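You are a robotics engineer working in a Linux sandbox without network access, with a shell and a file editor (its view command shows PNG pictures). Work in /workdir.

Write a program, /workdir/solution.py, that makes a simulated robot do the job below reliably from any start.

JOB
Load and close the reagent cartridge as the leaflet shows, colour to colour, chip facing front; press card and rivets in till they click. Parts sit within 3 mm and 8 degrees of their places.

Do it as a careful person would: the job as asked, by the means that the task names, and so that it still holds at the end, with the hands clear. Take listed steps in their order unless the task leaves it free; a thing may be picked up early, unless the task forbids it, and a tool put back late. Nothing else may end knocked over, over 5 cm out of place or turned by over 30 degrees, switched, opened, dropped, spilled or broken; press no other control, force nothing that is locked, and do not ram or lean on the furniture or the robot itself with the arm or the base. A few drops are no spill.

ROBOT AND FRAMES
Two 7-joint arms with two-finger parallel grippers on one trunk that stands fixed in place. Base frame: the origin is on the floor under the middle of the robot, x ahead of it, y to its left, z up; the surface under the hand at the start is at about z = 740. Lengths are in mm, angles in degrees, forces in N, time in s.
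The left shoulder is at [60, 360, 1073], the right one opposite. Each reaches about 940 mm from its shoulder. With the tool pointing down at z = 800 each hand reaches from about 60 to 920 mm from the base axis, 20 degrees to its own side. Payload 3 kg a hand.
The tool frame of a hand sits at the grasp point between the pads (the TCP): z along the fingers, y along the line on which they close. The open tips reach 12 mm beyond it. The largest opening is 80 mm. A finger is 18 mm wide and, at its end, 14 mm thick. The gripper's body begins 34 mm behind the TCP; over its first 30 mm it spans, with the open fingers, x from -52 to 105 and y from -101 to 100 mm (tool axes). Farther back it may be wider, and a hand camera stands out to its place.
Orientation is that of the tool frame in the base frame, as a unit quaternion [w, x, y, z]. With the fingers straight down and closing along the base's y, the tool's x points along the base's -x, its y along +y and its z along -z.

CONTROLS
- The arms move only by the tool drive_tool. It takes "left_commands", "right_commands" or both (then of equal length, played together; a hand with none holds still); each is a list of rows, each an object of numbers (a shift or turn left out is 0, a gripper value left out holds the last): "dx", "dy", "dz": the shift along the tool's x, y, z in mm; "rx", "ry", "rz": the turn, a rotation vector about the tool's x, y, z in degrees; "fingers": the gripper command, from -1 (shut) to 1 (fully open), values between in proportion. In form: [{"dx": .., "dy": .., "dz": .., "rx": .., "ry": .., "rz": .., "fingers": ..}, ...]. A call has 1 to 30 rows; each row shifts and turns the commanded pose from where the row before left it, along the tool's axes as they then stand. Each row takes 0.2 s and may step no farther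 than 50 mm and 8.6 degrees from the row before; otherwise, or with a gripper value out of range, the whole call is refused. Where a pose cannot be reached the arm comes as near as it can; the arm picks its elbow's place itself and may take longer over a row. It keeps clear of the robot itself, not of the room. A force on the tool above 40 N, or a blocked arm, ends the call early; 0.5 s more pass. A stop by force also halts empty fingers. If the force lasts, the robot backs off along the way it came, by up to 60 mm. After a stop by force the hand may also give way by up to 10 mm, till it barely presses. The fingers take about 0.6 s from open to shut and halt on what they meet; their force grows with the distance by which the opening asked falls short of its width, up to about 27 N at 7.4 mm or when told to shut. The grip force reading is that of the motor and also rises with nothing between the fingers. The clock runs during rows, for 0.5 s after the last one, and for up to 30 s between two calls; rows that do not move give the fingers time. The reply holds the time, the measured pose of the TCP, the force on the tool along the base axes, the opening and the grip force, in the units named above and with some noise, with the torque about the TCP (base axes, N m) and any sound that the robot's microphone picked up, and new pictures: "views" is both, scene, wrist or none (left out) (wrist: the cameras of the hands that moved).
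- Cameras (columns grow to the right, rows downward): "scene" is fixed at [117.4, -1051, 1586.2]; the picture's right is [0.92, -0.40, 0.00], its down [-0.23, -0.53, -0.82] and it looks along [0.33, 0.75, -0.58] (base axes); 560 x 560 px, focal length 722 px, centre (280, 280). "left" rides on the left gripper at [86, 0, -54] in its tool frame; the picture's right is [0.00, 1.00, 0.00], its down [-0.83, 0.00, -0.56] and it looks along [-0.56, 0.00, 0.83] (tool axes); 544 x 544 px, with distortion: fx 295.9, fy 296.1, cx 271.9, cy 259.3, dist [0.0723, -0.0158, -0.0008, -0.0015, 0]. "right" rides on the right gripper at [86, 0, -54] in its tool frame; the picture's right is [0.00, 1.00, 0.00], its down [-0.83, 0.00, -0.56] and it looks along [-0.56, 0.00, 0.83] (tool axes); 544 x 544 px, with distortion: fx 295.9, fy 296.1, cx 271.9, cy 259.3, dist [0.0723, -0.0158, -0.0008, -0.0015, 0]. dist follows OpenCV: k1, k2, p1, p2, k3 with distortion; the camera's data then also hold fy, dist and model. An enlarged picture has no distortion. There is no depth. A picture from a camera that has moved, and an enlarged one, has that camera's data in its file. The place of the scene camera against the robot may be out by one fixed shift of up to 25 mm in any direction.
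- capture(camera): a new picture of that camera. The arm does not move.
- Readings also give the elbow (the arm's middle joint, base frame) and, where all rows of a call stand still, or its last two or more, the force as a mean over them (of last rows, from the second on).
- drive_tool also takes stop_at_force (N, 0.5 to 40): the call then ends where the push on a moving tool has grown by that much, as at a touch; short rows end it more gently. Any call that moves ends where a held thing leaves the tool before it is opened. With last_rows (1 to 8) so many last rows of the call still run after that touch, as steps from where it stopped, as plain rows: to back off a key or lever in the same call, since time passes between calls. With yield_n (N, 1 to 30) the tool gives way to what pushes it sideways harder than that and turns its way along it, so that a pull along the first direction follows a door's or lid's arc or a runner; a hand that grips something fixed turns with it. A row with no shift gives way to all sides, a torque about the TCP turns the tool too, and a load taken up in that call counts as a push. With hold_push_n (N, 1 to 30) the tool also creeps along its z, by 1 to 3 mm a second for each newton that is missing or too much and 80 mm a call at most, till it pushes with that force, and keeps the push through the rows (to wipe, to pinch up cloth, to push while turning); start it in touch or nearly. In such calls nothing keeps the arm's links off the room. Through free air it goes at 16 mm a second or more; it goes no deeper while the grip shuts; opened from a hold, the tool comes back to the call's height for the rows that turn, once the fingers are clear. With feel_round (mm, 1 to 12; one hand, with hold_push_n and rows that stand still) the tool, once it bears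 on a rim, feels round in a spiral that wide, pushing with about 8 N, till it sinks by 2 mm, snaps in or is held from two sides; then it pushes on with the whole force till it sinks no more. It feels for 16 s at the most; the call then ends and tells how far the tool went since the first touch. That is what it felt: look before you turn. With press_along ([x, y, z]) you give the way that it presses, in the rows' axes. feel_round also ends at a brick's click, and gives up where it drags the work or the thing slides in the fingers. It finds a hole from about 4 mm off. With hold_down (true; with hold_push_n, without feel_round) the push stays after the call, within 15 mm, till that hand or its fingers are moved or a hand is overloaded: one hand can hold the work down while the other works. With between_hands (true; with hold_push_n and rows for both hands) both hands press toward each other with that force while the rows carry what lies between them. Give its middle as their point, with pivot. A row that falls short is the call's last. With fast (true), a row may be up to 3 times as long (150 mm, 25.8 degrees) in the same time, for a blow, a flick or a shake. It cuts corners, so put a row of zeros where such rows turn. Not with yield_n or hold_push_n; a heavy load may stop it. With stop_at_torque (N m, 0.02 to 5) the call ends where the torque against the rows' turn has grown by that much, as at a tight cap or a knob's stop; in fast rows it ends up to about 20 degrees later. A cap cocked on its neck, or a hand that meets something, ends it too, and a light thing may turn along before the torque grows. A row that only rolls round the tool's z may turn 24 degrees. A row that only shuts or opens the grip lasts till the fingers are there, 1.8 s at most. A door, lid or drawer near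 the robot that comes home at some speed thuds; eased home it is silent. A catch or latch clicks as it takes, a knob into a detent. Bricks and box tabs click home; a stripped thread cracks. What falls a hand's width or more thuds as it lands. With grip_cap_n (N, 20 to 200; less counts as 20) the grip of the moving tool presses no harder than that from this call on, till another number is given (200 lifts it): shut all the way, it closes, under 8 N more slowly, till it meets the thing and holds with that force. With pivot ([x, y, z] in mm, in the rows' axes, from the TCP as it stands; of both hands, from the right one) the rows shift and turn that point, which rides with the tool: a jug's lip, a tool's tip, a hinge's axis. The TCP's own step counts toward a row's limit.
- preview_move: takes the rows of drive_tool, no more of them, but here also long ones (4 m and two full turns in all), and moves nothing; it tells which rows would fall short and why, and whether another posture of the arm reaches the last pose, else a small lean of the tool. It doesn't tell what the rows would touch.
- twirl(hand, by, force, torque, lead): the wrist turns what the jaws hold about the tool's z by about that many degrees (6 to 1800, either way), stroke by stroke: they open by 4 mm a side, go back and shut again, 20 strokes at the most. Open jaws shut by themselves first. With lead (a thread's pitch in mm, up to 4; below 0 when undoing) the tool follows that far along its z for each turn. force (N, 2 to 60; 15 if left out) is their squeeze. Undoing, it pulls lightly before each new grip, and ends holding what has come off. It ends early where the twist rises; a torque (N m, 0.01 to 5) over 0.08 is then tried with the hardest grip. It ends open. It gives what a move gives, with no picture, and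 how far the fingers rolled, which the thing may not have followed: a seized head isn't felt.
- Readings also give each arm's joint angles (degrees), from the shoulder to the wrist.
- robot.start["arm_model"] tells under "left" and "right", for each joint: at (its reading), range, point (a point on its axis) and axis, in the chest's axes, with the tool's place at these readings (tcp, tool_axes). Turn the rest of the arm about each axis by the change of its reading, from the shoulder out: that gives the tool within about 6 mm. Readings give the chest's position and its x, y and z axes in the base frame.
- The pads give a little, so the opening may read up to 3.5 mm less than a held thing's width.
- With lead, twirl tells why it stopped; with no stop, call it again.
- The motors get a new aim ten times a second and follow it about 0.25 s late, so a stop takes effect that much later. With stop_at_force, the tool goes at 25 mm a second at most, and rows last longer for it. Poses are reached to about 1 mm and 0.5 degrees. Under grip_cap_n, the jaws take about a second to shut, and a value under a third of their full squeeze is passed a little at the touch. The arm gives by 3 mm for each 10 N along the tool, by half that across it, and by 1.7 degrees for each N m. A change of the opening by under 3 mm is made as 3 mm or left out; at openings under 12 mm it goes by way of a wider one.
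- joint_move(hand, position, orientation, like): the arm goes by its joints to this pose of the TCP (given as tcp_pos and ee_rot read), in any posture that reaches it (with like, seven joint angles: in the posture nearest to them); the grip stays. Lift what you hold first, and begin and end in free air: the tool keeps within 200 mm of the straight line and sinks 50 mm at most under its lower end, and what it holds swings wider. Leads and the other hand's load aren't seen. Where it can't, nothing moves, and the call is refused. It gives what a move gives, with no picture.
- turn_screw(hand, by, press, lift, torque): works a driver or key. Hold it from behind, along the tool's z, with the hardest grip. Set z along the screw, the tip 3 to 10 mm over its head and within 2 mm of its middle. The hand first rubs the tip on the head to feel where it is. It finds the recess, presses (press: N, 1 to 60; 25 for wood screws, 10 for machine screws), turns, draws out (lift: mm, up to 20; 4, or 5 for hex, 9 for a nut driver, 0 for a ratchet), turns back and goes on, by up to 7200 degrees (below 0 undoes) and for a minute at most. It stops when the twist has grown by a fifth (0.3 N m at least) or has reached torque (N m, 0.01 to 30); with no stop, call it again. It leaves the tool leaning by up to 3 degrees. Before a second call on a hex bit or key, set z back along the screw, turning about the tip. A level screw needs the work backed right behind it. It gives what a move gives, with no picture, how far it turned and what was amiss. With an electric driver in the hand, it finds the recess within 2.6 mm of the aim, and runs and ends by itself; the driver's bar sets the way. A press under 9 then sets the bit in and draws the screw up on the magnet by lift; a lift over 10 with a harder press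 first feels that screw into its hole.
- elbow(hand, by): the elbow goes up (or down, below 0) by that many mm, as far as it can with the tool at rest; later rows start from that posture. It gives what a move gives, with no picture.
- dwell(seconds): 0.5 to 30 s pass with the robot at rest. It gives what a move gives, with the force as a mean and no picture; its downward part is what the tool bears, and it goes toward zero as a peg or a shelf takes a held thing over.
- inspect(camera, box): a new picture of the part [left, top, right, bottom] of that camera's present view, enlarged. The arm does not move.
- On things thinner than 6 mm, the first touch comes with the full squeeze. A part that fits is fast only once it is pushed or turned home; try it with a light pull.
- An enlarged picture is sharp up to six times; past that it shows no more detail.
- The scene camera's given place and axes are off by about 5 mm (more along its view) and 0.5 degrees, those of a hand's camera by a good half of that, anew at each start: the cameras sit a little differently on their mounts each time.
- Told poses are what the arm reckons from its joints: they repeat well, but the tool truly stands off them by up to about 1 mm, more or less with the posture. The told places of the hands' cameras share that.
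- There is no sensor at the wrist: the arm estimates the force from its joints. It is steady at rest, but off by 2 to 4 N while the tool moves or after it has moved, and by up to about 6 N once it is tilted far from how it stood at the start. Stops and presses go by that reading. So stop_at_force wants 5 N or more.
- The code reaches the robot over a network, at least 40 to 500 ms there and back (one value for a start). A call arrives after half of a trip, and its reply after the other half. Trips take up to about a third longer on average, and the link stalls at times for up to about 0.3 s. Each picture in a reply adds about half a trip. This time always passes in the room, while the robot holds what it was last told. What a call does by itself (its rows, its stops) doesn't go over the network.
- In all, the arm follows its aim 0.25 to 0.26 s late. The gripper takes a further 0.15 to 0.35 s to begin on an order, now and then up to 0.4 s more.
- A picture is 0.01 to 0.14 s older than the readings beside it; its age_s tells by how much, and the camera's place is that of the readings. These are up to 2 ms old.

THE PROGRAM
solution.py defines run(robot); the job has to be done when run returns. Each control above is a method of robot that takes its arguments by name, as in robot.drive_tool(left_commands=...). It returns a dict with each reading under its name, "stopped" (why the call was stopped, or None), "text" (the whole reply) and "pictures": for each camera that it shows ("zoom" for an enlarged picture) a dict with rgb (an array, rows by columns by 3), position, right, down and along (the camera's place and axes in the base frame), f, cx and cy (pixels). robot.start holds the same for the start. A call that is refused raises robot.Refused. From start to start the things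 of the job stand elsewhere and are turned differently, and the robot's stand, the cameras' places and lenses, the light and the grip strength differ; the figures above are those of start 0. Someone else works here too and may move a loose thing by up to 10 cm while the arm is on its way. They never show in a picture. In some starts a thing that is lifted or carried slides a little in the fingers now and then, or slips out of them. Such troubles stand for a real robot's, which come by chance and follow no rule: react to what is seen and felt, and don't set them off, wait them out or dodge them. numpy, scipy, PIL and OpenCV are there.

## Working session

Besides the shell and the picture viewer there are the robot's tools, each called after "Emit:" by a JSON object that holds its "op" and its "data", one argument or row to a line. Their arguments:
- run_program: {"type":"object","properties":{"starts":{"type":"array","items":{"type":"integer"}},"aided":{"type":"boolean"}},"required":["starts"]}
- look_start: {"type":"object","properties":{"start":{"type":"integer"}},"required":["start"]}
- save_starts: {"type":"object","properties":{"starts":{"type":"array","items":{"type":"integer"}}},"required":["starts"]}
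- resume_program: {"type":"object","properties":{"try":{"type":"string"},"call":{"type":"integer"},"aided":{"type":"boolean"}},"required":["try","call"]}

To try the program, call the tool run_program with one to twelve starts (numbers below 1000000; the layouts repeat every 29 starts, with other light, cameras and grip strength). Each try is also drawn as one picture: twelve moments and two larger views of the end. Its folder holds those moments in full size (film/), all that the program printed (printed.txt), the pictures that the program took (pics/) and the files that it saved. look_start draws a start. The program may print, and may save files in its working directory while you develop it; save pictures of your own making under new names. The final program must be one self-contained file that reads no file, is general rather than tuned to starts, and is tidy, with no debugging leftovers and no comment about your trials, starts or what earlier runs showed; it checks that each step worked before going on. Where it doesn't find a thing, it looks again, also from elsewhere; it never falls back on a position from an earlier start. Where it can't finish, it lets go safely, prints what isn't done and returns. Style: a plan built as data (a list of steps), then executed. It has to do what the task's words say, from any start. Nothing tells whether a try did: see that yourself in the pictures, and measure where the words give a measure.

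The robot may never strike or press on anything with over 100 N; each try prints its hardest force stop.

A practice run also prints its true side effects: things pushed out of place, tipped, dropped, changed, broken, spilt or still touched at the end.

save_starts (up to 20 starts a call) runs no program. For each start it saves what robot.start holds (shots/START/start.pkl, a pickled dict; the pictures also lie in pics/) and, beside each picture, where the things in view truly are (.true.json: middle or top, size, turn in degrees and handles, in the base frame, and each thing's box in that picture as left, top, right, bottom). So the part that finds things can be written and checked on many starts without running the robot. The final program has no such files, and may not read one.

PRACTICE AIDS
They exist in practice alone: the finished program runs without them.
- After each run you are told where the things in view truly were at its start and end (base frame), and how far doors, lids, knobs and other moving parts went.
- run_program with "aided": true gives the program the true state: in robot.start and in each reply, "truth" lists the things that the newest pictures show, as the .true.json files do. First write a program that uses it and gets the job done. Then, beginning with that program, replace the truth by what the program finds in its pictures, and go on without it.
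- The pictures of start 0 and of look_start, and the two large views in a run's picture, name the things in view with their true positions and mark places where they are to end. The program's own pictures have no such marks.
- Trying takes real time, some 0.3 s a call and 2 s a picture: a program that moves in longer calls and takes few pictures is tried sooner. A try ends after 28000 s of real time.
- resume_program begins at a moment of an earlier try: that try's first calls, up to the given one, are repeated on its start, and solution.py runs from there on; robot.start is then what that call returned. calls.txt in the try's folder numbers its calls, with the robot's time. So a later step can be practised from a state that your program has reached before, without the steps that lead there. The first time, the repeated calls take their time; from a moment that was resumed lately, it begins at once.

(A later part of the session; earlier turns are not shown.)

```bash
cd /workdir && wc -l src/*.py && tail -60 solution.py
```

```text
    80 src/a_base.py
   187 src/b_shapes.py
    89 src/c_models.py
   144 src/c_parts.py
   220 src/d_arm.py
   170 src/e_vision.py
   193 src/f_bench.py
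   142 src/g_setup.py
   258 src/h_search.py
   112 src/i_watch.py
   228 src/j_plan.py
   213 src/k_handle.py
    95 src/m_run.py
  2131 total
        if c=='measure_grip': _S.setdefault('q',[]).append('%.2f'%r.quality); _S['best']=r
        if c=='measure_grip' and len(_S['q'])>1: return
        if c=='measure_grip': pass
        elif c!='inspect_seats' or r.quality<.6: _log('   fit',c,_names[id(shape)],'shown %.2f q %.2f'%(r.shown.sum(),r.found@r.shown/(r.shown.sum()+1e-6)),d[:3]@A,np.degrees(d[3:])@A)
        if c!='inspect_seats' or shape is CARTRIDGE: _pk.dump(dict(n=_S['n'],ctx=c,shape=_names[id(shape)],guess=guess,pose=r.pose,pics=[_pp(p) for p in pictures],others=[(o.corners,o.axes) for o in others if norm(o.centre-guess[:3,3])<o.radius+150],frame=_S['b'].frame),_FITS); _FITS.flush()
_wrap('fit',_afit)
def _amg(r,m,pic):
    d=np.zeros(6) if r is None else pose_change(inv(m.grip.tool),inv(r),moved(m.grip.tool,(0,0,3))); _log('   grip',m.part.name.split()[-1],'NONE' if r is None else '',d[:3],np.degrees(d[3:]),'q',*_S.pop('q'))
_wrap('measure_grip',_amg)
for _n in ('spot_check','measure_seat','pick','aim','push_in','recover','search','review','scan'): _wrap(_n)
_wrap('calibrate',lambda r,arm,shape,*a:_log('calibrate',arm.name,_names[id(shape)],'%.2f'%r[1],r[0][:3,3],'%.2f'%heading(r[0][:,0]),arm.correction[:3,3]))
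_wrap('find_leaflet',lambda r,*a:_log('leaflet',_loc(r)))
_FINDS=open('finds.pkl','wb')
def _bfp(b,pics,levels=(-4,)):
    _S['miss']=[p for p in b.parts if p.pose is None]
    if len(pics)<14 or len(_S['miss'])>12: _pk.dump(dict(n=_S['n'],pics=[_pp(p) for p in pics],levels=levels,frame=b.frame,board=b.board,leaflet=b.leaflet,parts=[(p.pose,p.trace) for p in b.parts],truth=_S.get('truth',[])[-len(pics):]),_FINDS); _FINDS.flush()
def _bnm(b,parts): _pk.dump(dict(n=_S['n'],plan=[p.name for p in parts],frame=b.frame,board=b.board,leaflet=b.leaflet,hands=[a.name for a in b.hands],parts=[(p.pose,p.trace) for p in b.parts]),_FINDS); _FINDS.flush()
_wrap('next_move',None,_bnm)
_wrap('leaning_guesses',None,lambda b,p,pics:_bfp(b,pics)); _wrap('look_closely',lambda r,b,p:_log('CLOSELY',p.name,_loc(p.pose)))
_wrap('find_parts',lambda r,b,pics,levels=0:_log('find_parts',len(pics),'pics;',[(p.name,_loc(p.pose)) for p in _S['miss'] if len(_S['miss'])<6 or p.pose is None],'doubt',[p.name for p in r]),_bfp)
_wrap('examine',lambda r,*a,**k:_S['ctx'][-1:]==['make_sure'] and _log('   sure',[(round(x.evidence),round(x.quality,2)) for x in r]))
_wrap('make_sure'); _wrap('plan_onward',lambda r,b,p,st,*a,**k:len(st)==1 and r and _S['ctx'][-1:]==['carry_out'] and _log('   replan','c%.1f'%r.cost,'SEAT' if r.seats else _loc(r.goal)))
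_tl=lambda m,T:round(angle(-(T@m.grip.tool)[:3,2],UP))
_wrap('carry_out',None,lambda b,m:_log('MOVE',m.part.name,m.arm.name,'c%.1f'%m.cost,'grip',m.part.kind.grips.index(m.grip),'tilt',_tl(m,m.start),_tl(m,m.goal),'from',_loc(m.start),'SEAT' if m.seats else 'to '+_loc(m.goal),'(%ds)'%(_t.time()-_S['t0'])))
_wrap('drag',None,lambda b,m:_log('DRAG',m.part.name,m.arm.name,'c%.1f'%m.cost,_loc(m.start),_loc(m.goal)))
_wrap('lower',lambda r,b,m:_log('   lower',r,'err',(m.arm.pose[:3,3]-(m.goal@m.held)[:3,3])@b.frame[:3,:3],'w',m.arm.width))
_wrap('let_go',lambda r,b,m:m.seats and _log('   misfit',b.misfit(m.part)))
_wrap('press_home',lambda r,b,p:_log('   misfit',b.misfit(p),p.clicked),lambda b,p:_log('PRESS',p.name))
_wrap('inspect_seats',lambda r,b,ps:_log('inspect',' '.join(str(b.misfit(p)) for p in ps)))


# dev tail (after trace.py): drops parts on purpose, goes on after failed steps
_RATE={CARDS:.9,TUBES:.6,COVERS:.7,TANKS:.4,VIALS:.25,RIVETS:.35}; _D={'armed':False,'count':{},'rng':None}
_call=Arm.call
def _dcall(s,rows,**o):
    b=_S['b']
    if _D['armed'] and _S['ctx'][-1:]==['aim'] and s is b.move.arm:
        _D['armed']=False; r=_D['rng']; k=min(int(r.uniform(.45,.95)*(len(rows)-2)),len(rows)-3)
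        _call(s,rows[:k]+[dict(x,fingers=min((s.width+7)/40-1,1.)) for x in rows[k:k+3]],**o)
        _log('DROP',b.move.part.name,'%d/%d'%(k,len(rows)),b.local(moved(s.pose@inv(b.move.held),b.move.part.shape.centre)))
        s.aim=s.pose; s.stopped='stopped: the held thing left the tool'
    else: _call(s,rows,**o)
Arm.call=_dcall
def _arm_drop(r,b,m):
    if _D['rng'] is None: _D['rng']=np.random.default_rng(int(abs(b.frame[1,3])*1000))
    n=_D['count'].get(m.part.name,0); _D['count'][m.part.name]=n+1
    _D['armed']=_D['rng'].random()<_RATE[m.part.kind]*(1 if n==0 else .1)
_wrap('pick',_arm_drop)
_BAD=[]
def print(*a,_p=print,**k):
    if k or not str(a[0]).startswith(('Done','Trying')): _p(*a,**k)
def _soft(f):
    def g(b,*ps):
        ps=[p for p in ps if p not in _BAD]
        try: f(b,*ps)
        except Trouble as e:
            if not ps: raise
            print('FAILED',e); _log('FAILED',e); _BAD.extend(p for p in ps if not is_done(b,p))
    return g
PLAN=[(t,_soft(a),n) for t,a,n in PLAN]
```

Emit:
{"op": "run_program", "data": {
  "starts": [30,37,19,86,33,43],
  "aided": true
}}

```text
start 30: the program did not end by itself; ended at 17661 s after 4809 calls; force stops 1, the hardest at 40 N; side effects: none; picture: runs/029_start30/film.png
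truly, at the start (base frame, mm): red reagent vial middle [587.0, -434.0, 767.0], turned -107.0 degrees; orange reagent vial middle [668.0, -287.0, 775.0], turned 115.0 degrees; yellow reagent vial middle [741.0, -258.0, 775.0], turned 163.0 degrees; green reagent vial middle [651.0, -389.0, 775.0], turned -165.0 degrees; blue reagent vial middle [576.0, -239.0, 777.0], turned -95.0 degrees; purple reagent vial middle [656.0, -437.0, 767.0], turned 28.0 degrees; pink reagent vial middle [514.0, -442.0, 767.0], turned -49.0 degrees; brown reagent vial middle [614.0, -284.0, 777.0], turned -95.0 degrees; teal buffer tank middle [751.0, 256.0, 775.0], turned -127.0 degrees; black buffer tank middle [784.0, 99.0, 775.0], turned -9.0 degrees; cream buffer tank middle [598.0, 316.0, 754.0], turned 94.0 degrees; white pooled library tube middle [606.0, 122.0, 772.0], turned -95.0 degrees; cartridge cover middle [545.0, -54.0, 760.0], turned -95.0 degrees; green chip card middle [613.0, 207.0, 766.0], turned -95.0 degrees; push rivet middle [639.0, 212.0, 756.0], turned -63.0 degrees; push rivet middle [570.0, 223.0, 756.0], turned -37.0 degrees
truly, at the end (base frame, mm): red reagent vial middle [732.0, -61.0, 780.0], turned -78.0 degrees; orange reagent vial middle [729.0, -89.0, 780.0], turned 123.0 degrees; yellow reagent vial middle [725.0, -117.0, 780.0], turned 163.0 degrees; green reagent vial middle [692.0, -266.0, 775.0], turned -99.0 degrees; blue reagent vial middle [679.0, -55.0, 780.0], turned -65.0 degrees; purple reagent vial middle [675.0, -82.0, 780.0], turned 39.0 degrees; pink reagent vial middle [672.0, -110.0, 780.0], turned -43.0 degrees; brown reagent vial middle [694.0, -466.0, 768.0], turned 133.0 degrees; teal buffer tank middle [733.0, 46.0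, 780.0], turned -97.0 degrees; black buffer tank middle [728.0, 12.0, 780.0], turned -97.0 degrees; cream buffer tank middle [724.0, -22.0, 780.0], turned -97.0 degrees; white pooled library tube middle [682.0, 46.0, 785.0], turned -97.0 degrees; cartridge cover middle [565.0, -29.0, 760.0], turned -97.0 degrees; green chip card middle [640.0, 107.0, 750.0], turned -113.0 degrees; push rivet middle [670.0, 229.0, 757.0], turned -93.0 degrees; push rivet middle [601.0, 247.0, 757.0], turned -39.0 degrees
FAILED the chip card is nowhere to be seen

start 37: the program ran to its end; ended at 1925 s after 827 calls; force stops 0; side effects: none; picture: runs/029_start37/film.png
truly, at the start (base frame, mm): red reagent vial middle [513.0, -737.0, 775.0], turned 57.0 degrees; orange reagent vial middle [629.0, -622.0, 775.0], turned -125.0 degrees; yellow reagent vial middle [695.0, -668.0, 775.0], turned 40.0 degrees; green reagent vial middle [531.0, -860.0, 767.0], turned -55.0 degrees; blue reagent vial middle [627.0, -673.0, 775.0], turned -62.0 degrees; purple reagent vial middle [648.0, -721.0, 775.0], turned -33.0 degrees; pink reagent vial middle [584.0, -813.0, 767.0], turned 78.0 degrees; brown reagent vial middle [587.0, -684.0, 777.0], turned -92.0 degrees; teal buffer tank middle [598.0, -73.0, 767.0], turned 100.0 degrees; black buffer tank middle [765.0, -177.0, 772.0], turned 72.0 degrees; cream buffer tank middle [709.0, -67.0, 767.0], turned 19.0 degrees; white pooled library tube middle [596.0, -310.0, 770.0], turned -13.0 degrees; cartridge cover middle [508.0, -456.0, 760.0], turned -92.0 degrees; green chip card middle [566.0, -193.0, 766.0], turned -92.0 degrees; push rivet middle [672.0, -156.0, 756.0], turned 24.0 degrees; push rivet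 middle [516.0, -100.0, 748.0], turned -120.0 degrees
truly, at the end (base frame, mm): red reagent vial middle [678.0, -475.0, 780.0], turned 39.0 degrees; orange reagent vial middle [677.0, -503.0, 780.0], turned 131.0 degrees; yellow reagent vial middle [676.0, -531.0, 780.0], turned -123.0 degrees; green reagent vial middle [674.0, -559.0, 780.0], turned 4.0 degrees; blue reagent vial middle [624.0, -472.0, 780.0], turned -70.0 degrees; purple reagent vial middle [623.0, -500.0, 780.0], turned 132.0 degrees; pink reagent vial middle [622.0, -529.0, 780.0], turned -156.0 degrees; brown reagent vial middle [637.0, -591.0, 774.0], turned -88.0 degrees; teal buffer tank middle [669.0, -369.0, 780.0], turned 88.0 degrees; black buffer tank middle [668.0, -403.0, 780.0], turned 88.0 degrees; cream buffer tank middle [667.0, -437.0, 780.0], turned 88.0 degrees; white pooled library tube middle [619.0, -373.0, 785.0], turned 1.0 degrees; cartridge cover middle [652.0, -462.0, 821.0], turned -92.0 degrees; green chip card middle [615.0, -418.0, 786.0], turned -92.0 degrees; push rivet middle [696.0, -343.0, 813.0], turned 85.0 degrees; push rivet middle [674.0, -584.0, 813.0], turned -93.0 degrees
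FAILED the brown vial is nowhere to be seen

start 19: the program ran to its end; ended at 1835 s after 813 calls; force stops 0; side effects: none; picture: runs/029_start19/film.png
truly, at the start (base frame, mm): red reagent vial middle [635.0, -333.0, 775.0], turned -30.0 degrees; orange reagent vial middle [543.0, -291.0, 777.0], turned -97.0 degrees; yellow reagent vial middle [681.0, -269.0, 775.0], turned 58.0 degrees; green reagent vial middle [573.0, -440.0, 767.0], turned -26.0 degrees; blue reagent vial middle [701.0, -309.0, 775.0], turned -20.0 degrees; purple reagent vial middle [452.0, -433.0, 767.0], turned -165.0 degrees; pink reagent vial middle [608.0, -385.0, 775.0], turned 123.0 degrees; brown reagent vial middle [638.0, -236.0, 775.0], turned -20.0 degrees; teal buffer tank middle [557.0, 333.0, 767.0], turned 129.0 degrees; black buffer tank middle [768.0, 123.0, 775.0], turned 173.0 degrees; cream buffer tank middle [731.0, 280.0, 772.0], turned -147.0 degrees; white pooled library tube middle [615.0, 109.0, 770.0], turned 1.0 degrees; cartridge cover middle [524.0, -63.0, 760.0], turned -97.0 degrees; green chip card middle [602.0, 194.0, 766.0], turned -97.0 degrees; push rivet middle [605.0, 326.0, 749.0], turned -85.0 degrees; push rivet middle [668.0, 294.0, 748.0], turned 147.0 degrees
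truly, at the end (base frame, mm): red reagent vial middle [692.0, -95.0, 780.0], turned 123.0 degrees; orange reagent vial middle [688.0, -124.0, 780.0], turned -142.0 degrees; yellow reagent vial middle [685.0, -151.0, 780.0], turned 8.0 degrees; green reagent vial middle [682.0, -179.0, 780.0], turned -13.0 degrees; blue reagent vial middle [638.0, -89.0, 780.0], turned 21.0 degrees; purple reagent vial middle [634.0, -117.0, 780.0], turned 84.0 degrees; pink reagent vial middle [631.0, -145.0, 780.0], turned 106.0 degrees; brown reagent vial middle [628.0, -172.0, 780.0], turned 178.0 degrees; teal buffer tank middle [691.0, 12.0, 780.0], turned -97.0 degrees; black buffer tank middle [687.0, -23.0, 780.0], turned -97.0 degrees; cream buffer tank middle [683.0, -56.0, 780.0], turned 83.0 degrees; white pooled library tube middle [641.0, 11.0, 785.0], turned 158.0 degrees; cartridge cover middle [666.0, -81.0, 821.0], turned -97.0 degrees; green chip card middle [633.0, -34.0, 786.0], turned -97.0 degrees; push rivet middle [624.0, -197.0, 813.0], turned -56.0 degrees; push rivet middle [679.0, -204.0, 813.0], turned 179.0 degrees

start 86: the program ran to its end; ended at 1542 s after 652 calls; force stops 0; side effects: none; picture: runs/029_start86/film.png
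truly, at the start (base frame, mm): red reagent vial middle [695.0, -738.0, 775.0], turned -47.0 degrees; orange reagent vial middle [719.0, -622.0, 775.0], turned -89.0 degrees; yellow reagent vial middle [674.0, -628.0, 775.0], turned -106.0 degrees; green reagent vial middle [654.0, -767.0, 775.0], turned -105.0 degrees; blue reagent vial middle [577.0, -621.0, 777.0], turned -89.0 degrees; purple reagent vial middle [554.0, -803.0, 767.0], turned -77.0 degrees; pink reagent vial middle [579.0, -705.0, 777.0], turned -89.0 degrees; brown reagent vial middle [785.0, -541.0, 748.0], turned 90.0 degrees; teal buffer tank middle [495.0, -20.0, 767.0], turned -34.0 degrees; black buffer tank middle [745.0, -228.0, 775.0], turned -11.0 degrees; cream buffer tank middle [652.0, -69.0, 771.0], turned -17.0 degrees; white pooled library tube middle [603.0, -288.0, 770.0], turned -106.0 degrees; cartridge cover middle [529.0, -440.0, 760.0], turned -89.0 degrees; green chip card middle [572.0, -174.0, 766.0], turned -89.0 degrees; push rivet middle [720.0, -142.0, 757.0], turned 41.0 degrees; push rivet middle [517.0, -78.0, 752.0], turned 85.0 degrees
truly, at the end (base frame, mm): red reagent vial middle [699.0, -450.0, 780.0], turned 27.0 degrees; orange reagent vial middle [699.0, -478.0, 780.0], turned 125.0 degrees; yellow reagent vial middle [699.0, -506.0, 780.0], turned 168.0 degrees; green reagent vial middle [700.0, -534.0, 780.0], turned -14.0 degrees; blue reagent vial middle [645.0, -450.0, 780.0], turned -42.0 degrees; purple reagent vial middle [645.0, -478.0, 780.0], turned -136.0 degrees; pink reagent vial middle [645.0, -506.0, 780.0], turned -90.0 degrees; brown reagent vial middle [645.0, -534.0, 780.0], turned 147.0 degrees; teal buffer tank middle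 [684.0, -344.0, 780.0], turned -89.0 degrees; black buffer tank middle [685.0, -377.0, 780.0], turned 91.0 degrees; cream buffer tank middle [685.0, -412.0, 780.0], turned -90.0 degrees; white pooled library tube middle [634.0, -351.0, 785.0], turned 142.0 degrees; cartridge cover middle [671.0, -438.0, 821.0], turned -89.0 degrees; green chip card middle [611.0, -415.0, 753.0], turned -174.0 degrees; push rivet middle [630.0, -318.0, 813.0], turned -54.0 degrees; push rivet middle [710.0, -317.0, 813.0], turned 79.0 degrees
FAILED the chip card is nowhere to be seen

start 33: the program ran to its end; ended at 2053 s after 940 calls; force stops 1, the hardest at 40 N; side effects: none; picture: runs/029_start33/film.png
truly, at the start (base frame, mm): red reagent vial middle [624.0, -527.0, 748.0], turned 154.0 degrees; orange reagent vial middle [564.0, -377.0, 777.0], turned -96.0 degrees; yellow reagent vial middle [716.0, -347.0, 775.0], turned 56.0 degrees; green reagent vial middle [668.0, -399.0, 775.0], turned 179.0 degrees; blue reagent vial middle [751.0, -267.0, 775.0], turned -105.0 degrees; purple reagent vial middle [640.0, -567.0, 748.0], turned -168.0 degrees; pink reagent vial middle [485.0, -514.0, 767.0], turned -68.0 degrees; brown reagent vial middle [679.0, -347.0, 775.0], turned -49.0 degrees; teal buffer tank middle [652.0, 116.0, 775.0], turned 177.0 degrees; black buffer tank middle [777.0, 19.0, 775.0], turned 143.0 degrees; cream buffer tank middle [599.0, 210.0, 772.0], turned 4.0 degrees; white pooled library tube middle [604.0, 25.0, 772.0], turned -96.0 degrees; cartridge cover middle [540.0, -149.0, 760.0], turned -96.0 degrees; green chip card middle [612.0, 110.0, 766.0], turned -96.0 degrees; push rivet middle [500.0, 120.0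, 757.0], turned -128.0 degrees; push rivet middle [770.0, 194.0, 748.0], turned 120.0 degrees
truly, at the end (base frame, mm): red reagent vial middle [708.0, -178.0, 780.0], turned 76.0 degrees; orange reagent vial middle [705.0, -206.0, 780.0], turned -35.0 degrees; yellow reagent vial middle [703.0, -234.0, 780.0], turned -138.0 degrees; green reagent vial middle [700.0, -262.0, 780.0], turned -73.0 degrees; blue reagent vial middle [654.0, -172.0, 780.0], turned 28.0 degrees; purple reagent vial middle [652.0, -201.0, 780.0], turned -147.0 degrees; pink reagent vial middle [649.0, -229.0, 780.0], turned 116.0 degrees; brown reagent vial middle [646.0, -256.0, 780.0], turned 92.0 degrees; teal buffer tank middle [705.0, -71.0, 780.0], turned 84.0 degrees; black buffer tank middle [702.0, -105.0, 780.0], turned 84.0 degrees; cream buffer tank middle [699.0, -139.0, 780.0], turned -96.0 degrees; white pooled library tube middle [619.0, -73.0, 754.0], turned -131.0 degrees; cartridge cover middle [683.0, -164.0, 821.0], turned -96.0 degrees; green chip card middle [649.0, -118.0, 786.0], turned -95.0 degrees; push rivet middle [643.0, -281.0, 813.0], turned -67.0 degrees; push rivet middle [698.0, -287.0, 813.0], turned 43.0 degrees
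FAILED the library tube is not in its seat

start 43: the program ran to its end; ended at 4299 s after 1653 calls; force stops 0; side effects: none; picture: runs/029_start43/film.png
truly, at the start (base frame, mm): red reagent vial middle [589.0, -370.0, 767.0], turned 35.0 degrees; orange reagent vial middle [716.0, -238.0, 775.0], turned -120.0 degrees; yellow reagent vial middle [785.0, -202.0, 775.0], turned -83.0 degrees; green reagent vial middle [694.0, -409.0, 767.0], turned -94.0 degrees; blue reagent vial middle [623.0, -190.0, 777.0], turned -87.0 degrees; purple reagent vial middle [635.0, -357.0, 767.0], turned -174.0 degrees; pink reagent vial middle [768.0, -370.0, 748.0], turned -170.0 degrees; brown reagent vial middle [727.0, -177.0, 775.0], turned 150.0 degrees; teal buffer tank middle [670.0, 381.0, 754.0], turned -162.0 degrees; black buffer tank middle [772.0, 222.0, 775.0], turned -75.0 degrees; cream buffer tank middle [755.0, 376.0, 754.0], turned 62.0 degrees; white pooled library tube middle [608.0, 171.0, 772.0], turned -87.0 degrees; cartridge cover middle [569.0, -11.0, 760.0], turned -87.0 degrees; green chip card middle [604.0, 256.0, 766.0], turned -87.0 degrees; push rivet middle [546.0, 372.0, 748.0], turned -175.0 degrees; push rivet middle [560.0, 289.0, 757.0], turned 124.0 degrees
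truly, at the end (base frame, mm): red reagent vial middle [739.0, -16.0, 780.0], turned 64.0 degrees; orange reagent vial middle [740.0, -44.0, 780.0], turned -130.0 degrees; yellow reagent vial middle [741.0, -72.0, 780.0], turned -72.0 degrees; green reagent vial middle [742.0, -100.0, 780.0], turned -99.0 degrees; blue reagent vial middle [684.0, -18.0, 780.0], turned -102.0 degrees; purple reagent vial middle [686.0, -47.0, 780.0], turned -169.0 degrees; pink reagent vial middle [687.0, -75.0, 780.0], turned 80.0 degrees; brown reagent vial middle [688.0, -103.0, 780.0], turned 135.0 degrees; teal buffer tank middle [721.0, 89.0, 780.0], turned 92.0 degrees; black buffer tank middle [722.0, 55.0, 780.0], turned -88.0 degrees; cream buffer tank middle [724.0, 22.0, 780.0], turned -88.0 degrees; white pooled library tube middle [671.0, 81.0, 785.0], turned -41.0 degrees; cartridge cover middle [712.0, -5.0, 824.0], turned -87.0 degrees; green chip card middle [671.0, 31.0, 791.0], turned 93.0 degrees; push rivet middle [641.0, 497.0, 749.0], turned -66.0 degrees; push rivet middle [666.0, 114.0, 815.0], turned 172.0 degrees
FAILED the chip card is nowhere to be seen
FAILED the cover is not in its seat
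FAILED the front right rivet is not in its seat
```

```bash
cd /workdir && cat src/a_base.py src/c_models.py src/c_parts.py
```

```text
"""Load and close the reagent cartridge.

Lengths are in mm, angles in degrees unless a name says otherwise, poses are 4 x 4 matrices.
"""
import itertools
from contextlib import contextmanager, suppress
from dataclasses import dataclass, field
from functools import cache, cached_property

import cv2
import numpy as np
from numpy.linalg import inv, norm
from scipy.optimize import linear_sum_assignment, linprog
from scipy.spatial.transform import Rotation


class Trouble(Exception):
    """A step did not work out; the text says what was seen or felt."""


# ---------------------------------------------------------------- poses

UP = np.array([0.0, 0.0, 1.0])


def pose(position=(0, 0, 0), axes=np.eye(3)):
    matrix = np.eye(4)
    matrix[:3, :3], matrix[:3, 3] = axes, position
    return matrix


def shift(x=0.0, y=0.0, z=0.0):
    return pose((x, y, z))


def turn(axis, degrees):
    return pose(axes=Rotation.from_euler(axis, degrees, degrees=True).as_matrix())


def raised(matrix, height):
    return shift(z=height) @ matrix


def moved(matrix, points):
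    return np.asarray(points) @ matrix[:3, :3].T + matrix[:3, 3]


def unit(vectors):
    return vectors / np.maximum(norm(vectors, axis=-1, keepdims=True), 1e-9)


def rotation_vector(axes):
    return Rotation.from_matrix(axes).as_rotvec(degrees=True)


def angle(a, b):
    return np.degrees(np.arccos(np.clip(unit(a) @ unit(b), -1, 1)))


def heading(vector):
    return np.degrees(np.arctan2(vector[1], vector[0]))


def gap(a, b):
    """Distance and angle between two poses."""
    return norm(a[:3, 3] - b[:3, 3]), norm(rotation_vector(a[:3, :3].T @ b[:3, :3]))


def between(a, b, share):
    part = Rotation.from_rotvec(share * rotation_vector(a[:3, :3].T @ b[:3, :3]), degrees=True)
    return pose(a[:3, 3] + share * (b[:3, 3] - a[:3, 3]), a[:3, :3] @ part.as_matrix())


def nudged(matrix, change, pivot):
    """The pose after a small shift (change[:3]) and turn (change[3:], radians) about the pivot."""
    axes = Rotation.from_rotvec(change[3:]).as_matrix()
    return pose(pivot + change[:3] - axes @ pivot, axes) @ matrix


FINGERS_DOWN = turn("y", 180)


# ---------------------------------------------------------------- what there is
# Bench axes: from the middle of the cartridge's underside to the right, to the back and up.

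TABLE_HEIGHT = 740.0
MAT_THICKNESS = 8.0
WELL_TOP = 35.2
POST_TOP = 64.3
WELLS = {colour: (12 + 28 * column, row)
         for row, colours in ((27, "red orange yellow green"), (-27, "blue purple pink brown"))
         for column, colour in enumerate(colours.split())}
BAYS = {"teal": (-94, 14), "black": (-60, 14), "cream": (-26, 14)}
SOCKET = (-88, -36)
SLOT = (-42, -38)
POSTS = {"front left": (-121, -40), "back left": (-121, 40), "front right": (121, -28), "back right": (121, 28)}
VIAL_HOLES = [(182 + 42 * column, row) for row in (-96, -54) for column in range(4)]
RIVET_HOLES = [(-185 - 40 * column, -170) for column in range(4)]
TUBE_STAND = (-180, -95)
CARD_STAND = (-265, -95)
RING_COLOURS = {"red": (215, 75, 70), "orange": (230, 140, 80), "yellow": (225, 200, 80), "green": (80, 190, 110),
                "blue": (80, 135, 215), "purple": (155, 110, 210), "pink": (230, 140, 180), "brown": (160, 110, 70)}

BORES = Shape([], [ring(*post, POST_TOP, 3.25) for post in POSTS.values()])
CARTRIDGE = Shape(
    [block((-130, 130), (-50, 50), (0, 4)),
     block((-4, 112), (-47, 47), (0, 35)),
     block((-111, -9), (-22, 45), (0, 35)),
     block((-60, -24), (-43, -33), (0, 32.5)),
     turned([(9, 0), (9, 35)], None, *SOCKET),
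     *[turned([(7.5, 0), (7.5, 60)], None, *post) for post in POSTS.values()],
     *[turned([(5.2, 60), (5.2, POST_TOP)], None, *post) for post in POSTS.values()]],
    [*[ring(*well, WELL_TOP, 13) for well in WELLS.values()],
     *BORES.marks, ring(*SOCKET, 35, 5.8, hole=True)])

TABLE = block((-900, 900), (-275, 450), (-40, -MAT_THICKNESS))
MAT = block((-340, 340), (-224, 80), (-MAT_THICKNESS, 0))
PARTITION = block((-900, 900), (420, 450), (0, 450))
FIXTURES = Shape(
    [block((160, 330), (-118, -32), (0, 20)),
     block((-326, -164), (-191, -149), (0, 17)),
     block((-194, -166), (-109, -81), (0, 16)),
     block((-284, -246), (-101, -89), (0, 10)),
     *[block((u - 16, u + 16), (v - 16, v + 16), (0, 8)) for u in (-121, 121) for v in (-41, 41)],
     block((-620, -400), (130, 330), (-8, 40))],
    [*[ring(*hole, 20, 8.3, hole=True) for hole in VIAL_HOLES],
     *[ring(*hole, 17, 3.25, hole=True) for hole in RIVET_HOLES]])

LEAFLET = Shape([block((-211.5, 211.5), (0, 3), (0, 303), "light").at(turn("x", -30))], spacing=8)

VIAL = Shape([turned([(6, 0), (8, 3), (8, 42)], "light"), turned([(9, 42), (9, 54), (8, 55)], "vivid")],
             [ring(0, 0, 55, 4.5)])
TANK = Shape([block((-14, 14), (-28, 28), (0, 43), "light", 1.5), block((-14, 14), (-28, 28), (43, 55), "any", 1.5)],
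             [ring(0, 0, 55, 8)], spacing=3)
TUBE = Shape([turned([(4, 0), (5.5, 2.5), (5.5, 34.5)], "any"), turned([(6.6, 34.5), (6.6, 44), (6, 45)], "light")],
             [ring(0, 0, 45, 3.3)], spacing=1.5)
CARD = Shape([block((-14.9, 14.9), (-2, 2), (0, 36), "green", 0.8)],
             [*[stroke((x, -2.3, 23), (x, -2.3, 31.5), (0, -1, 0), 4) for x in (-5, 5)],
              *[stroke((-5, -2.3, z), (5, -2.3, z), (0, -1, 0), 4) for z in (23, 31.5)],
              *[stroke((-12.5, -2.1, z), (12.5, -2.1, z), (0, -1, 0), 5) for z in (12.5, 20.5)],
              *[stroke((x, -1.5, 35.8), (x, 1.5, 35.8), (x / 50, 0, 0), 4) for x in (-14.7, 14.7)]])
RIVET = Shape([turned([(1.8, 0), (3, 3), (3, 13)], "dark"), turned([(8.4, 13), (8.4, 23), (7, 25)], "dark")],
              [ring(0, 0, 25, 7)], spacing=1.2)
COVER = Shape([block((-130, 130), (-50, 50), (0, 4), "light"), block((-7.5, 44.5), (-7, 7), (4, 24))],
              [*[ring(*well, 4, 6.5, hole=True) for well in WELLS.values()],
               *[ring(*bay, 4, 11, hole=True) for bay in BAYS.values()],
               *[ring(*post, 4, 5.8, hole=True) for post in POSTS.values()],
               ring(*SOCKET, 4, 5, hole=True)], spacing=6)

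# The hand, in tool axes. A finger is given from its pad's face outward.
FINGER = [block((-9, 9), (0, 14), (-6, 12)), block((-9, 9), (8, 18), (-12, -6)),
          block((-10, 10), (8, 22), (-18, -12)), block((-11, 11), (4, 25), (-34, -18))]
PALM = [block((-18, 18), (-101, 101), (-50, -34)), block((-26, 26), (-101, 101), (-110, -50)),
        block((-52, -26), (-16, 16), (-82, -45)), block((26, 87), (-13, 13), (-100, -70)),
        block((-12, 14), (-13, 13), (-30, 0)).at(shift(85, 0, -57) @ turn("y", -34)),
        turned([(46, -295), (46, -110)]), block((-30, 30), (-100, 100), (-165, -110))]
PAD = Shape([], [stroke((8.8, 9.3, -3), (8.8, 9.3, 8), (1, 0, 0), 12),
                 stroke((8.8, 2, -5.65), (8.8, 8, -5.65), (1, 0, 0)),
                 stroke((-6, 8.2, -5.65), (6, 8.2, -5.65), (0, 0, -1), 12),
                 stroke((-8.8, 2, -5.65), (-8.8, 7, -5.65), (0, 0, -1))])


def finger_poses(opening):
    return [np.diag([1.0, side, 1, 1]) @ shift(y=opening / 2) for side in (1, -1)]


def fingers(tool, opening):
    """The parts of the hand that its own camera sees."""
    return [solid.at(tool @ matrix) for matrix in finger_poses(opening) for solid in FINGER] + [PALM[0].at(tool)]


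# ---------------------------------------------------------------- the parts

@dataclass(eq=False)
class Grip:
    """How the hand sits on a part."""
    tool: np.ndarray     # in the part's axes
    width: float
    penalty: float = 0.0


def grip(width, height, lean=0, out=0.0, across=0.0, skew=0, spin=0, penalty=0.0):
    """The pads' middle at that height and so far off the part's axis, the hand leaning from the axis toward x."""
    middle = turn("z", spin) @ shift(out, across, height)
    return Grip(middle @ turn("y", lean) @ FINGERS_DOWN @ turn("z", skew) @ shift(z=-3), width, penalty)


def low_grip(width, height, lean, depth, **more):
    """A grip from above on a lying part, the fingertips staying just short of that far below its axis."""
    tilt = np.radians(lean)
    return grip(width, height, lean, max(1.5 + 9 * (abs(np.cos(tilt)) + abs(np.sin(tilt))) - depth, 0), **more)


def round_grips(radius, length, top, side):
    """Grips on the cap of a round part, standing or lying, and clumsier ones that free it from a tight place."""
    width, depths = 2 * radius, ((radius - 0.5, 1.5), (radius - 4, 3))
    along = ((side - 2, 90), (side + 4, 90), (0.6 * length, 90), (side, 70), (side + 2, 100), (side - 5, 110))
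    return [grip(width, top), grip(width, top + 3, penalty=1),
            *[grip(width, top + 2, lean, skew=skew, penalty=1.5) for lean in (20, 40) for skew in (0, 180)],
            *[low_grip(width, side, lean, radius - 0.3) for lean in (60, 70)],
            low_grip(width, side, 48, radius - 0.3, skew=180, penalty=0.9),
            *[low_grip(width, height, lean, depth, skew=skew, penalty=penalty)
              for depth, penalty in depths for skew in (0, 180) for height, lean in along],
            *[low_grip(length, length / 2, 90, depth, across=across, skew=skew, penalty=penalty + 0.5)
              for depth, penalty in depths for across in (-4, 0, 4) for skew in (90, -90)],
            grip(width, length - 14, 150, 3.5, penalty=1)]


def tipped(degrees):
    return turn("y", -degrees)


def sweep(axis, *span):
    return [turn(axis, degrees) for degrees in range(*span)]


UPRIGHT, ON_SIDE, ON_EDGE, ON_HEAD = np.eye(4), tipped(90), turn("x", 90), tipped(180)
END_FOR_END = [UPRIGHT, ON_HEAD]


@dataclass(eq=False)
class Kind:
    """What parts of one sort share."""
    shape: Shape
    symmetry: int        # the least turn about its own axis, in degrees, that leaves it alike; 0 if it is round
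    rests: list          # the attitudes in which it is searched for, the likelier first
    leans: list          # the attitudes in which it may come to lean or stick after a fall
    lookalikes: list     # turns about its middle that leave its outline much the same
    grips: list
    stances: list        # the attitudes in which it may be set down on the way
    holders: list = ()   # the holes and stands, in bench axes, that hold it upright
    step: int = 2        # how finely pictures are searched for it
    catch: float = 0.0   # how far above its seat the catch begins, if it clicks in


COVERS = Kind(COVER, 360, [UPRIGHT], sweep("x", -48, 49, 8) + sweep("y", -16, 17, 4), [UPRIGHT, turn("z", 180)],
              [*[grip(14, 15, out=4, skew=skew) for skew in (0, 180)],
               *[grip(52, 15, out=18.5, skew=skew, penalty=1) for skew in (90, -90)]], [], step=6)
TANKS = Kind(TANK, 180, [UPRIGHT, ON_SIDE, ON_EDGE], sweep("x", 0, 91, 13) + sweep("y", 12, 91, 13), sweep("x", 0, 360, 90),
             [grip(56, 45), grip(56, 42, 60, 2), grip(56, 42, 70, 2), grip(56, 14, 150, 3, penalty=1),
              *[grip(56, 46, lean, skew=skew, penalty=1.5) for lean in (20, 40) for skew in (0, 180)],
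              *[grip(28, 45, out=out, spin=90, penalty=2) for out in (-15, 0, 15)],
              *[grip(28, 45, lean, 10, skew=skew, spin=90, penalty=2.5) for lean in (20, 40) for skew in (0, 180)],
              *[grip(28, height, lean, 21, skew=skew, spin=90, penalty=3)
                for height, lean in ((48, 25), (48, 45), (48, 65), (7, 120), (7, 145)) for skew in (0, 180)],
              *[grip(56, height, lean, 8, skew=skew, penalty=1.5) for skew in (0, 180)
                for height, lean in ((12, 90), (28, 90), (43, 90), (35, 70), (20, 110), (12, 120))],
              *[grip(55, 27.5, 90, 8, across, skew, penalty=2) for across in (-14, 0, 14) for skew in (90, -90)],
              *[grip(28, height, 90, 17, skew=skew, spin=90, penalty=2) for height in (14, 41) for skew in (0, 180)],
              *[grip(28, 42, lean, 16, spin=90) for lean in (60, 70)]],
             [UPRIGHT, ON_SIDE, ON_EDGE, tipped(100)], step=3)
VIALS = Kind(VIAL, 0, [UPRIGHT, tipped(88.5)], sweep("y", 0, 181, 12), END_FOR_END, round_grips(9, 55, 46, 45),
             [UPRIGHT, tipped(88.5)], [shift(*hole, 2) for hole in VIAL_HOLES])
TUBES = Kind(TUBE, 0, [UPRIGHT, tipped(88.5)], sweep("y", 0, 181, 12), END_FOR_END, round_grips(6.6, 45, 39, 38),
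             [UPRIGHT, tipped(88.5)], [shift(*TUBE_STAND, 2)])
CARDS = Kind(CARD, 360, [UPRIGHT, ON_EDGE],
             sweep("y", 15, 90, 15) + [lean @ edge for lean in sweep("x", 0, 91, 15) for edge in (UPRIGHT, ON_SIDE)],
             [a @ b for a in END_FOR_END for b in (UPRIGHT, turn("z", 180))],
             [*[grip(4, 31, lean, lean / 5, skew=skew, penalty=abs(lean) / 20) for lean in (0, 35, -35) for skew in (0, 180)],
              *[low_grip(30, 30, lean, 2.5, spin=spin) for lean in (60, 70) for spin in (90, -90)],
              *[low_grip(30, height, 42, 2.5, skew=180, spin=spin, penalty=penalty)
                for height, penalty in ((32, 0.9), (35.5, 2)) for spin in (90, -90)],
              *[low_grip(30, 6, lean, 2.5, skew=skew, spin=spin, penalty=3)
                for lean, skew in ((115, 180), (132, 0)) for spin in (90, -90)],
              *[low_grip(30 + 6 * (skew % 180 > 0), 18, 90, 2.5, skew=skew, spin=spin, penalty=1.5)
                for skew in range(0, 360, 90) for spin in (90, -90)]],
             [ON_EDGE, inv(ON_EDGE)], [shift(*CARD_STAND)], catch=4.5)
RIVETS = Kind(RIVET, 0, [ON_SIDE, ON_HEAD, tipped(102)], sweep("y", 0, 181, 18), [UPRIGHT],
              [*round_grips(8.4, 25, 23.5, 22),
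               *[low_grip(6, 2.5, 90, 8, skew=skew, penalty=2.5) for skew in (0, 180)]],
              [ON_SIDE, tipped(105)], [shift(*hole, 3.8) for hole in RIVET_HOLES], catch=4)
KINDS = [COVERS, TANKS, VIALS, TUBES, CARDS, RIVETS]

CAP_COLOURS = {"red": (204, 63, 50), "orange": (205, 117, 46), "yellow": (210, 184, 65), "green": (50, 140, 72),
               "blue": (44, 99, 165), "purple": (126, 86, 176), "pink": (227, 142, 167), "brown": (112, 75, 42),
               "teal": (33, 135, 131), "black": (32, 36, 35), "cream": (215, 207, 180)}
CAP_TINTS = {"red": (1.0, 0.28, 0.23), "orange": (1.14, 0.66, 0.23), "yellow": (1.12, 0.98, 0.23), "green": (0.26, 0.76, 0.43),
             "blue": (0.23, 0.54, 0.94), "purple": (0.57, 0.35, 0.88), "pink": (1.1, 0.67, 0.86), "brown": (0.63, 0.42, 0.22)}


@dataclass(eq=False)
class Part:
    """One part: where it belongs (bench axes), and where it is as far as that is known (base axes)."""
    name: str
    kind: Kind
    seat: np.ndarray
    colour: str = None
    pose: np.ndarray = None
    trace: np.ndarray = None     # the pose that it had when it was last lost
    clicked: bool = False
    dragged: int = 0
    mishaps: list = field(default_factory=list)      # the arm and the grip of each move that went wrong

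    @property
    def shape(self):
        return self.kind.shape

    @property
    def middle(self):
        return moved(self.pose, self.shape.centre)

    def lose(self):
        if self.pose is not None:
            self.trace, self.pose = self.pose, None


def make_parts():
    return [*[Part(f"{colour} tank", TANKS, shift(*bay, 4.7), colour) for colour, bay in BAYS.items()],
            *[Part(f"{colour} vial", VIALS, shift(*well, 4.7), colour) for colour, well in WELLS.items()],
            Part("chip card", CARDS, shift(*SLOT, 20)),
            Part("library tube", TUBES, shift(*SOCKET, 15)),
            Part("cover", COVERS, shift(z=61)),
            *[Part(f"{corner} rivet", RIVETS, shift(*post, 52.5)) for corner, post in POSTS.items()]]
```

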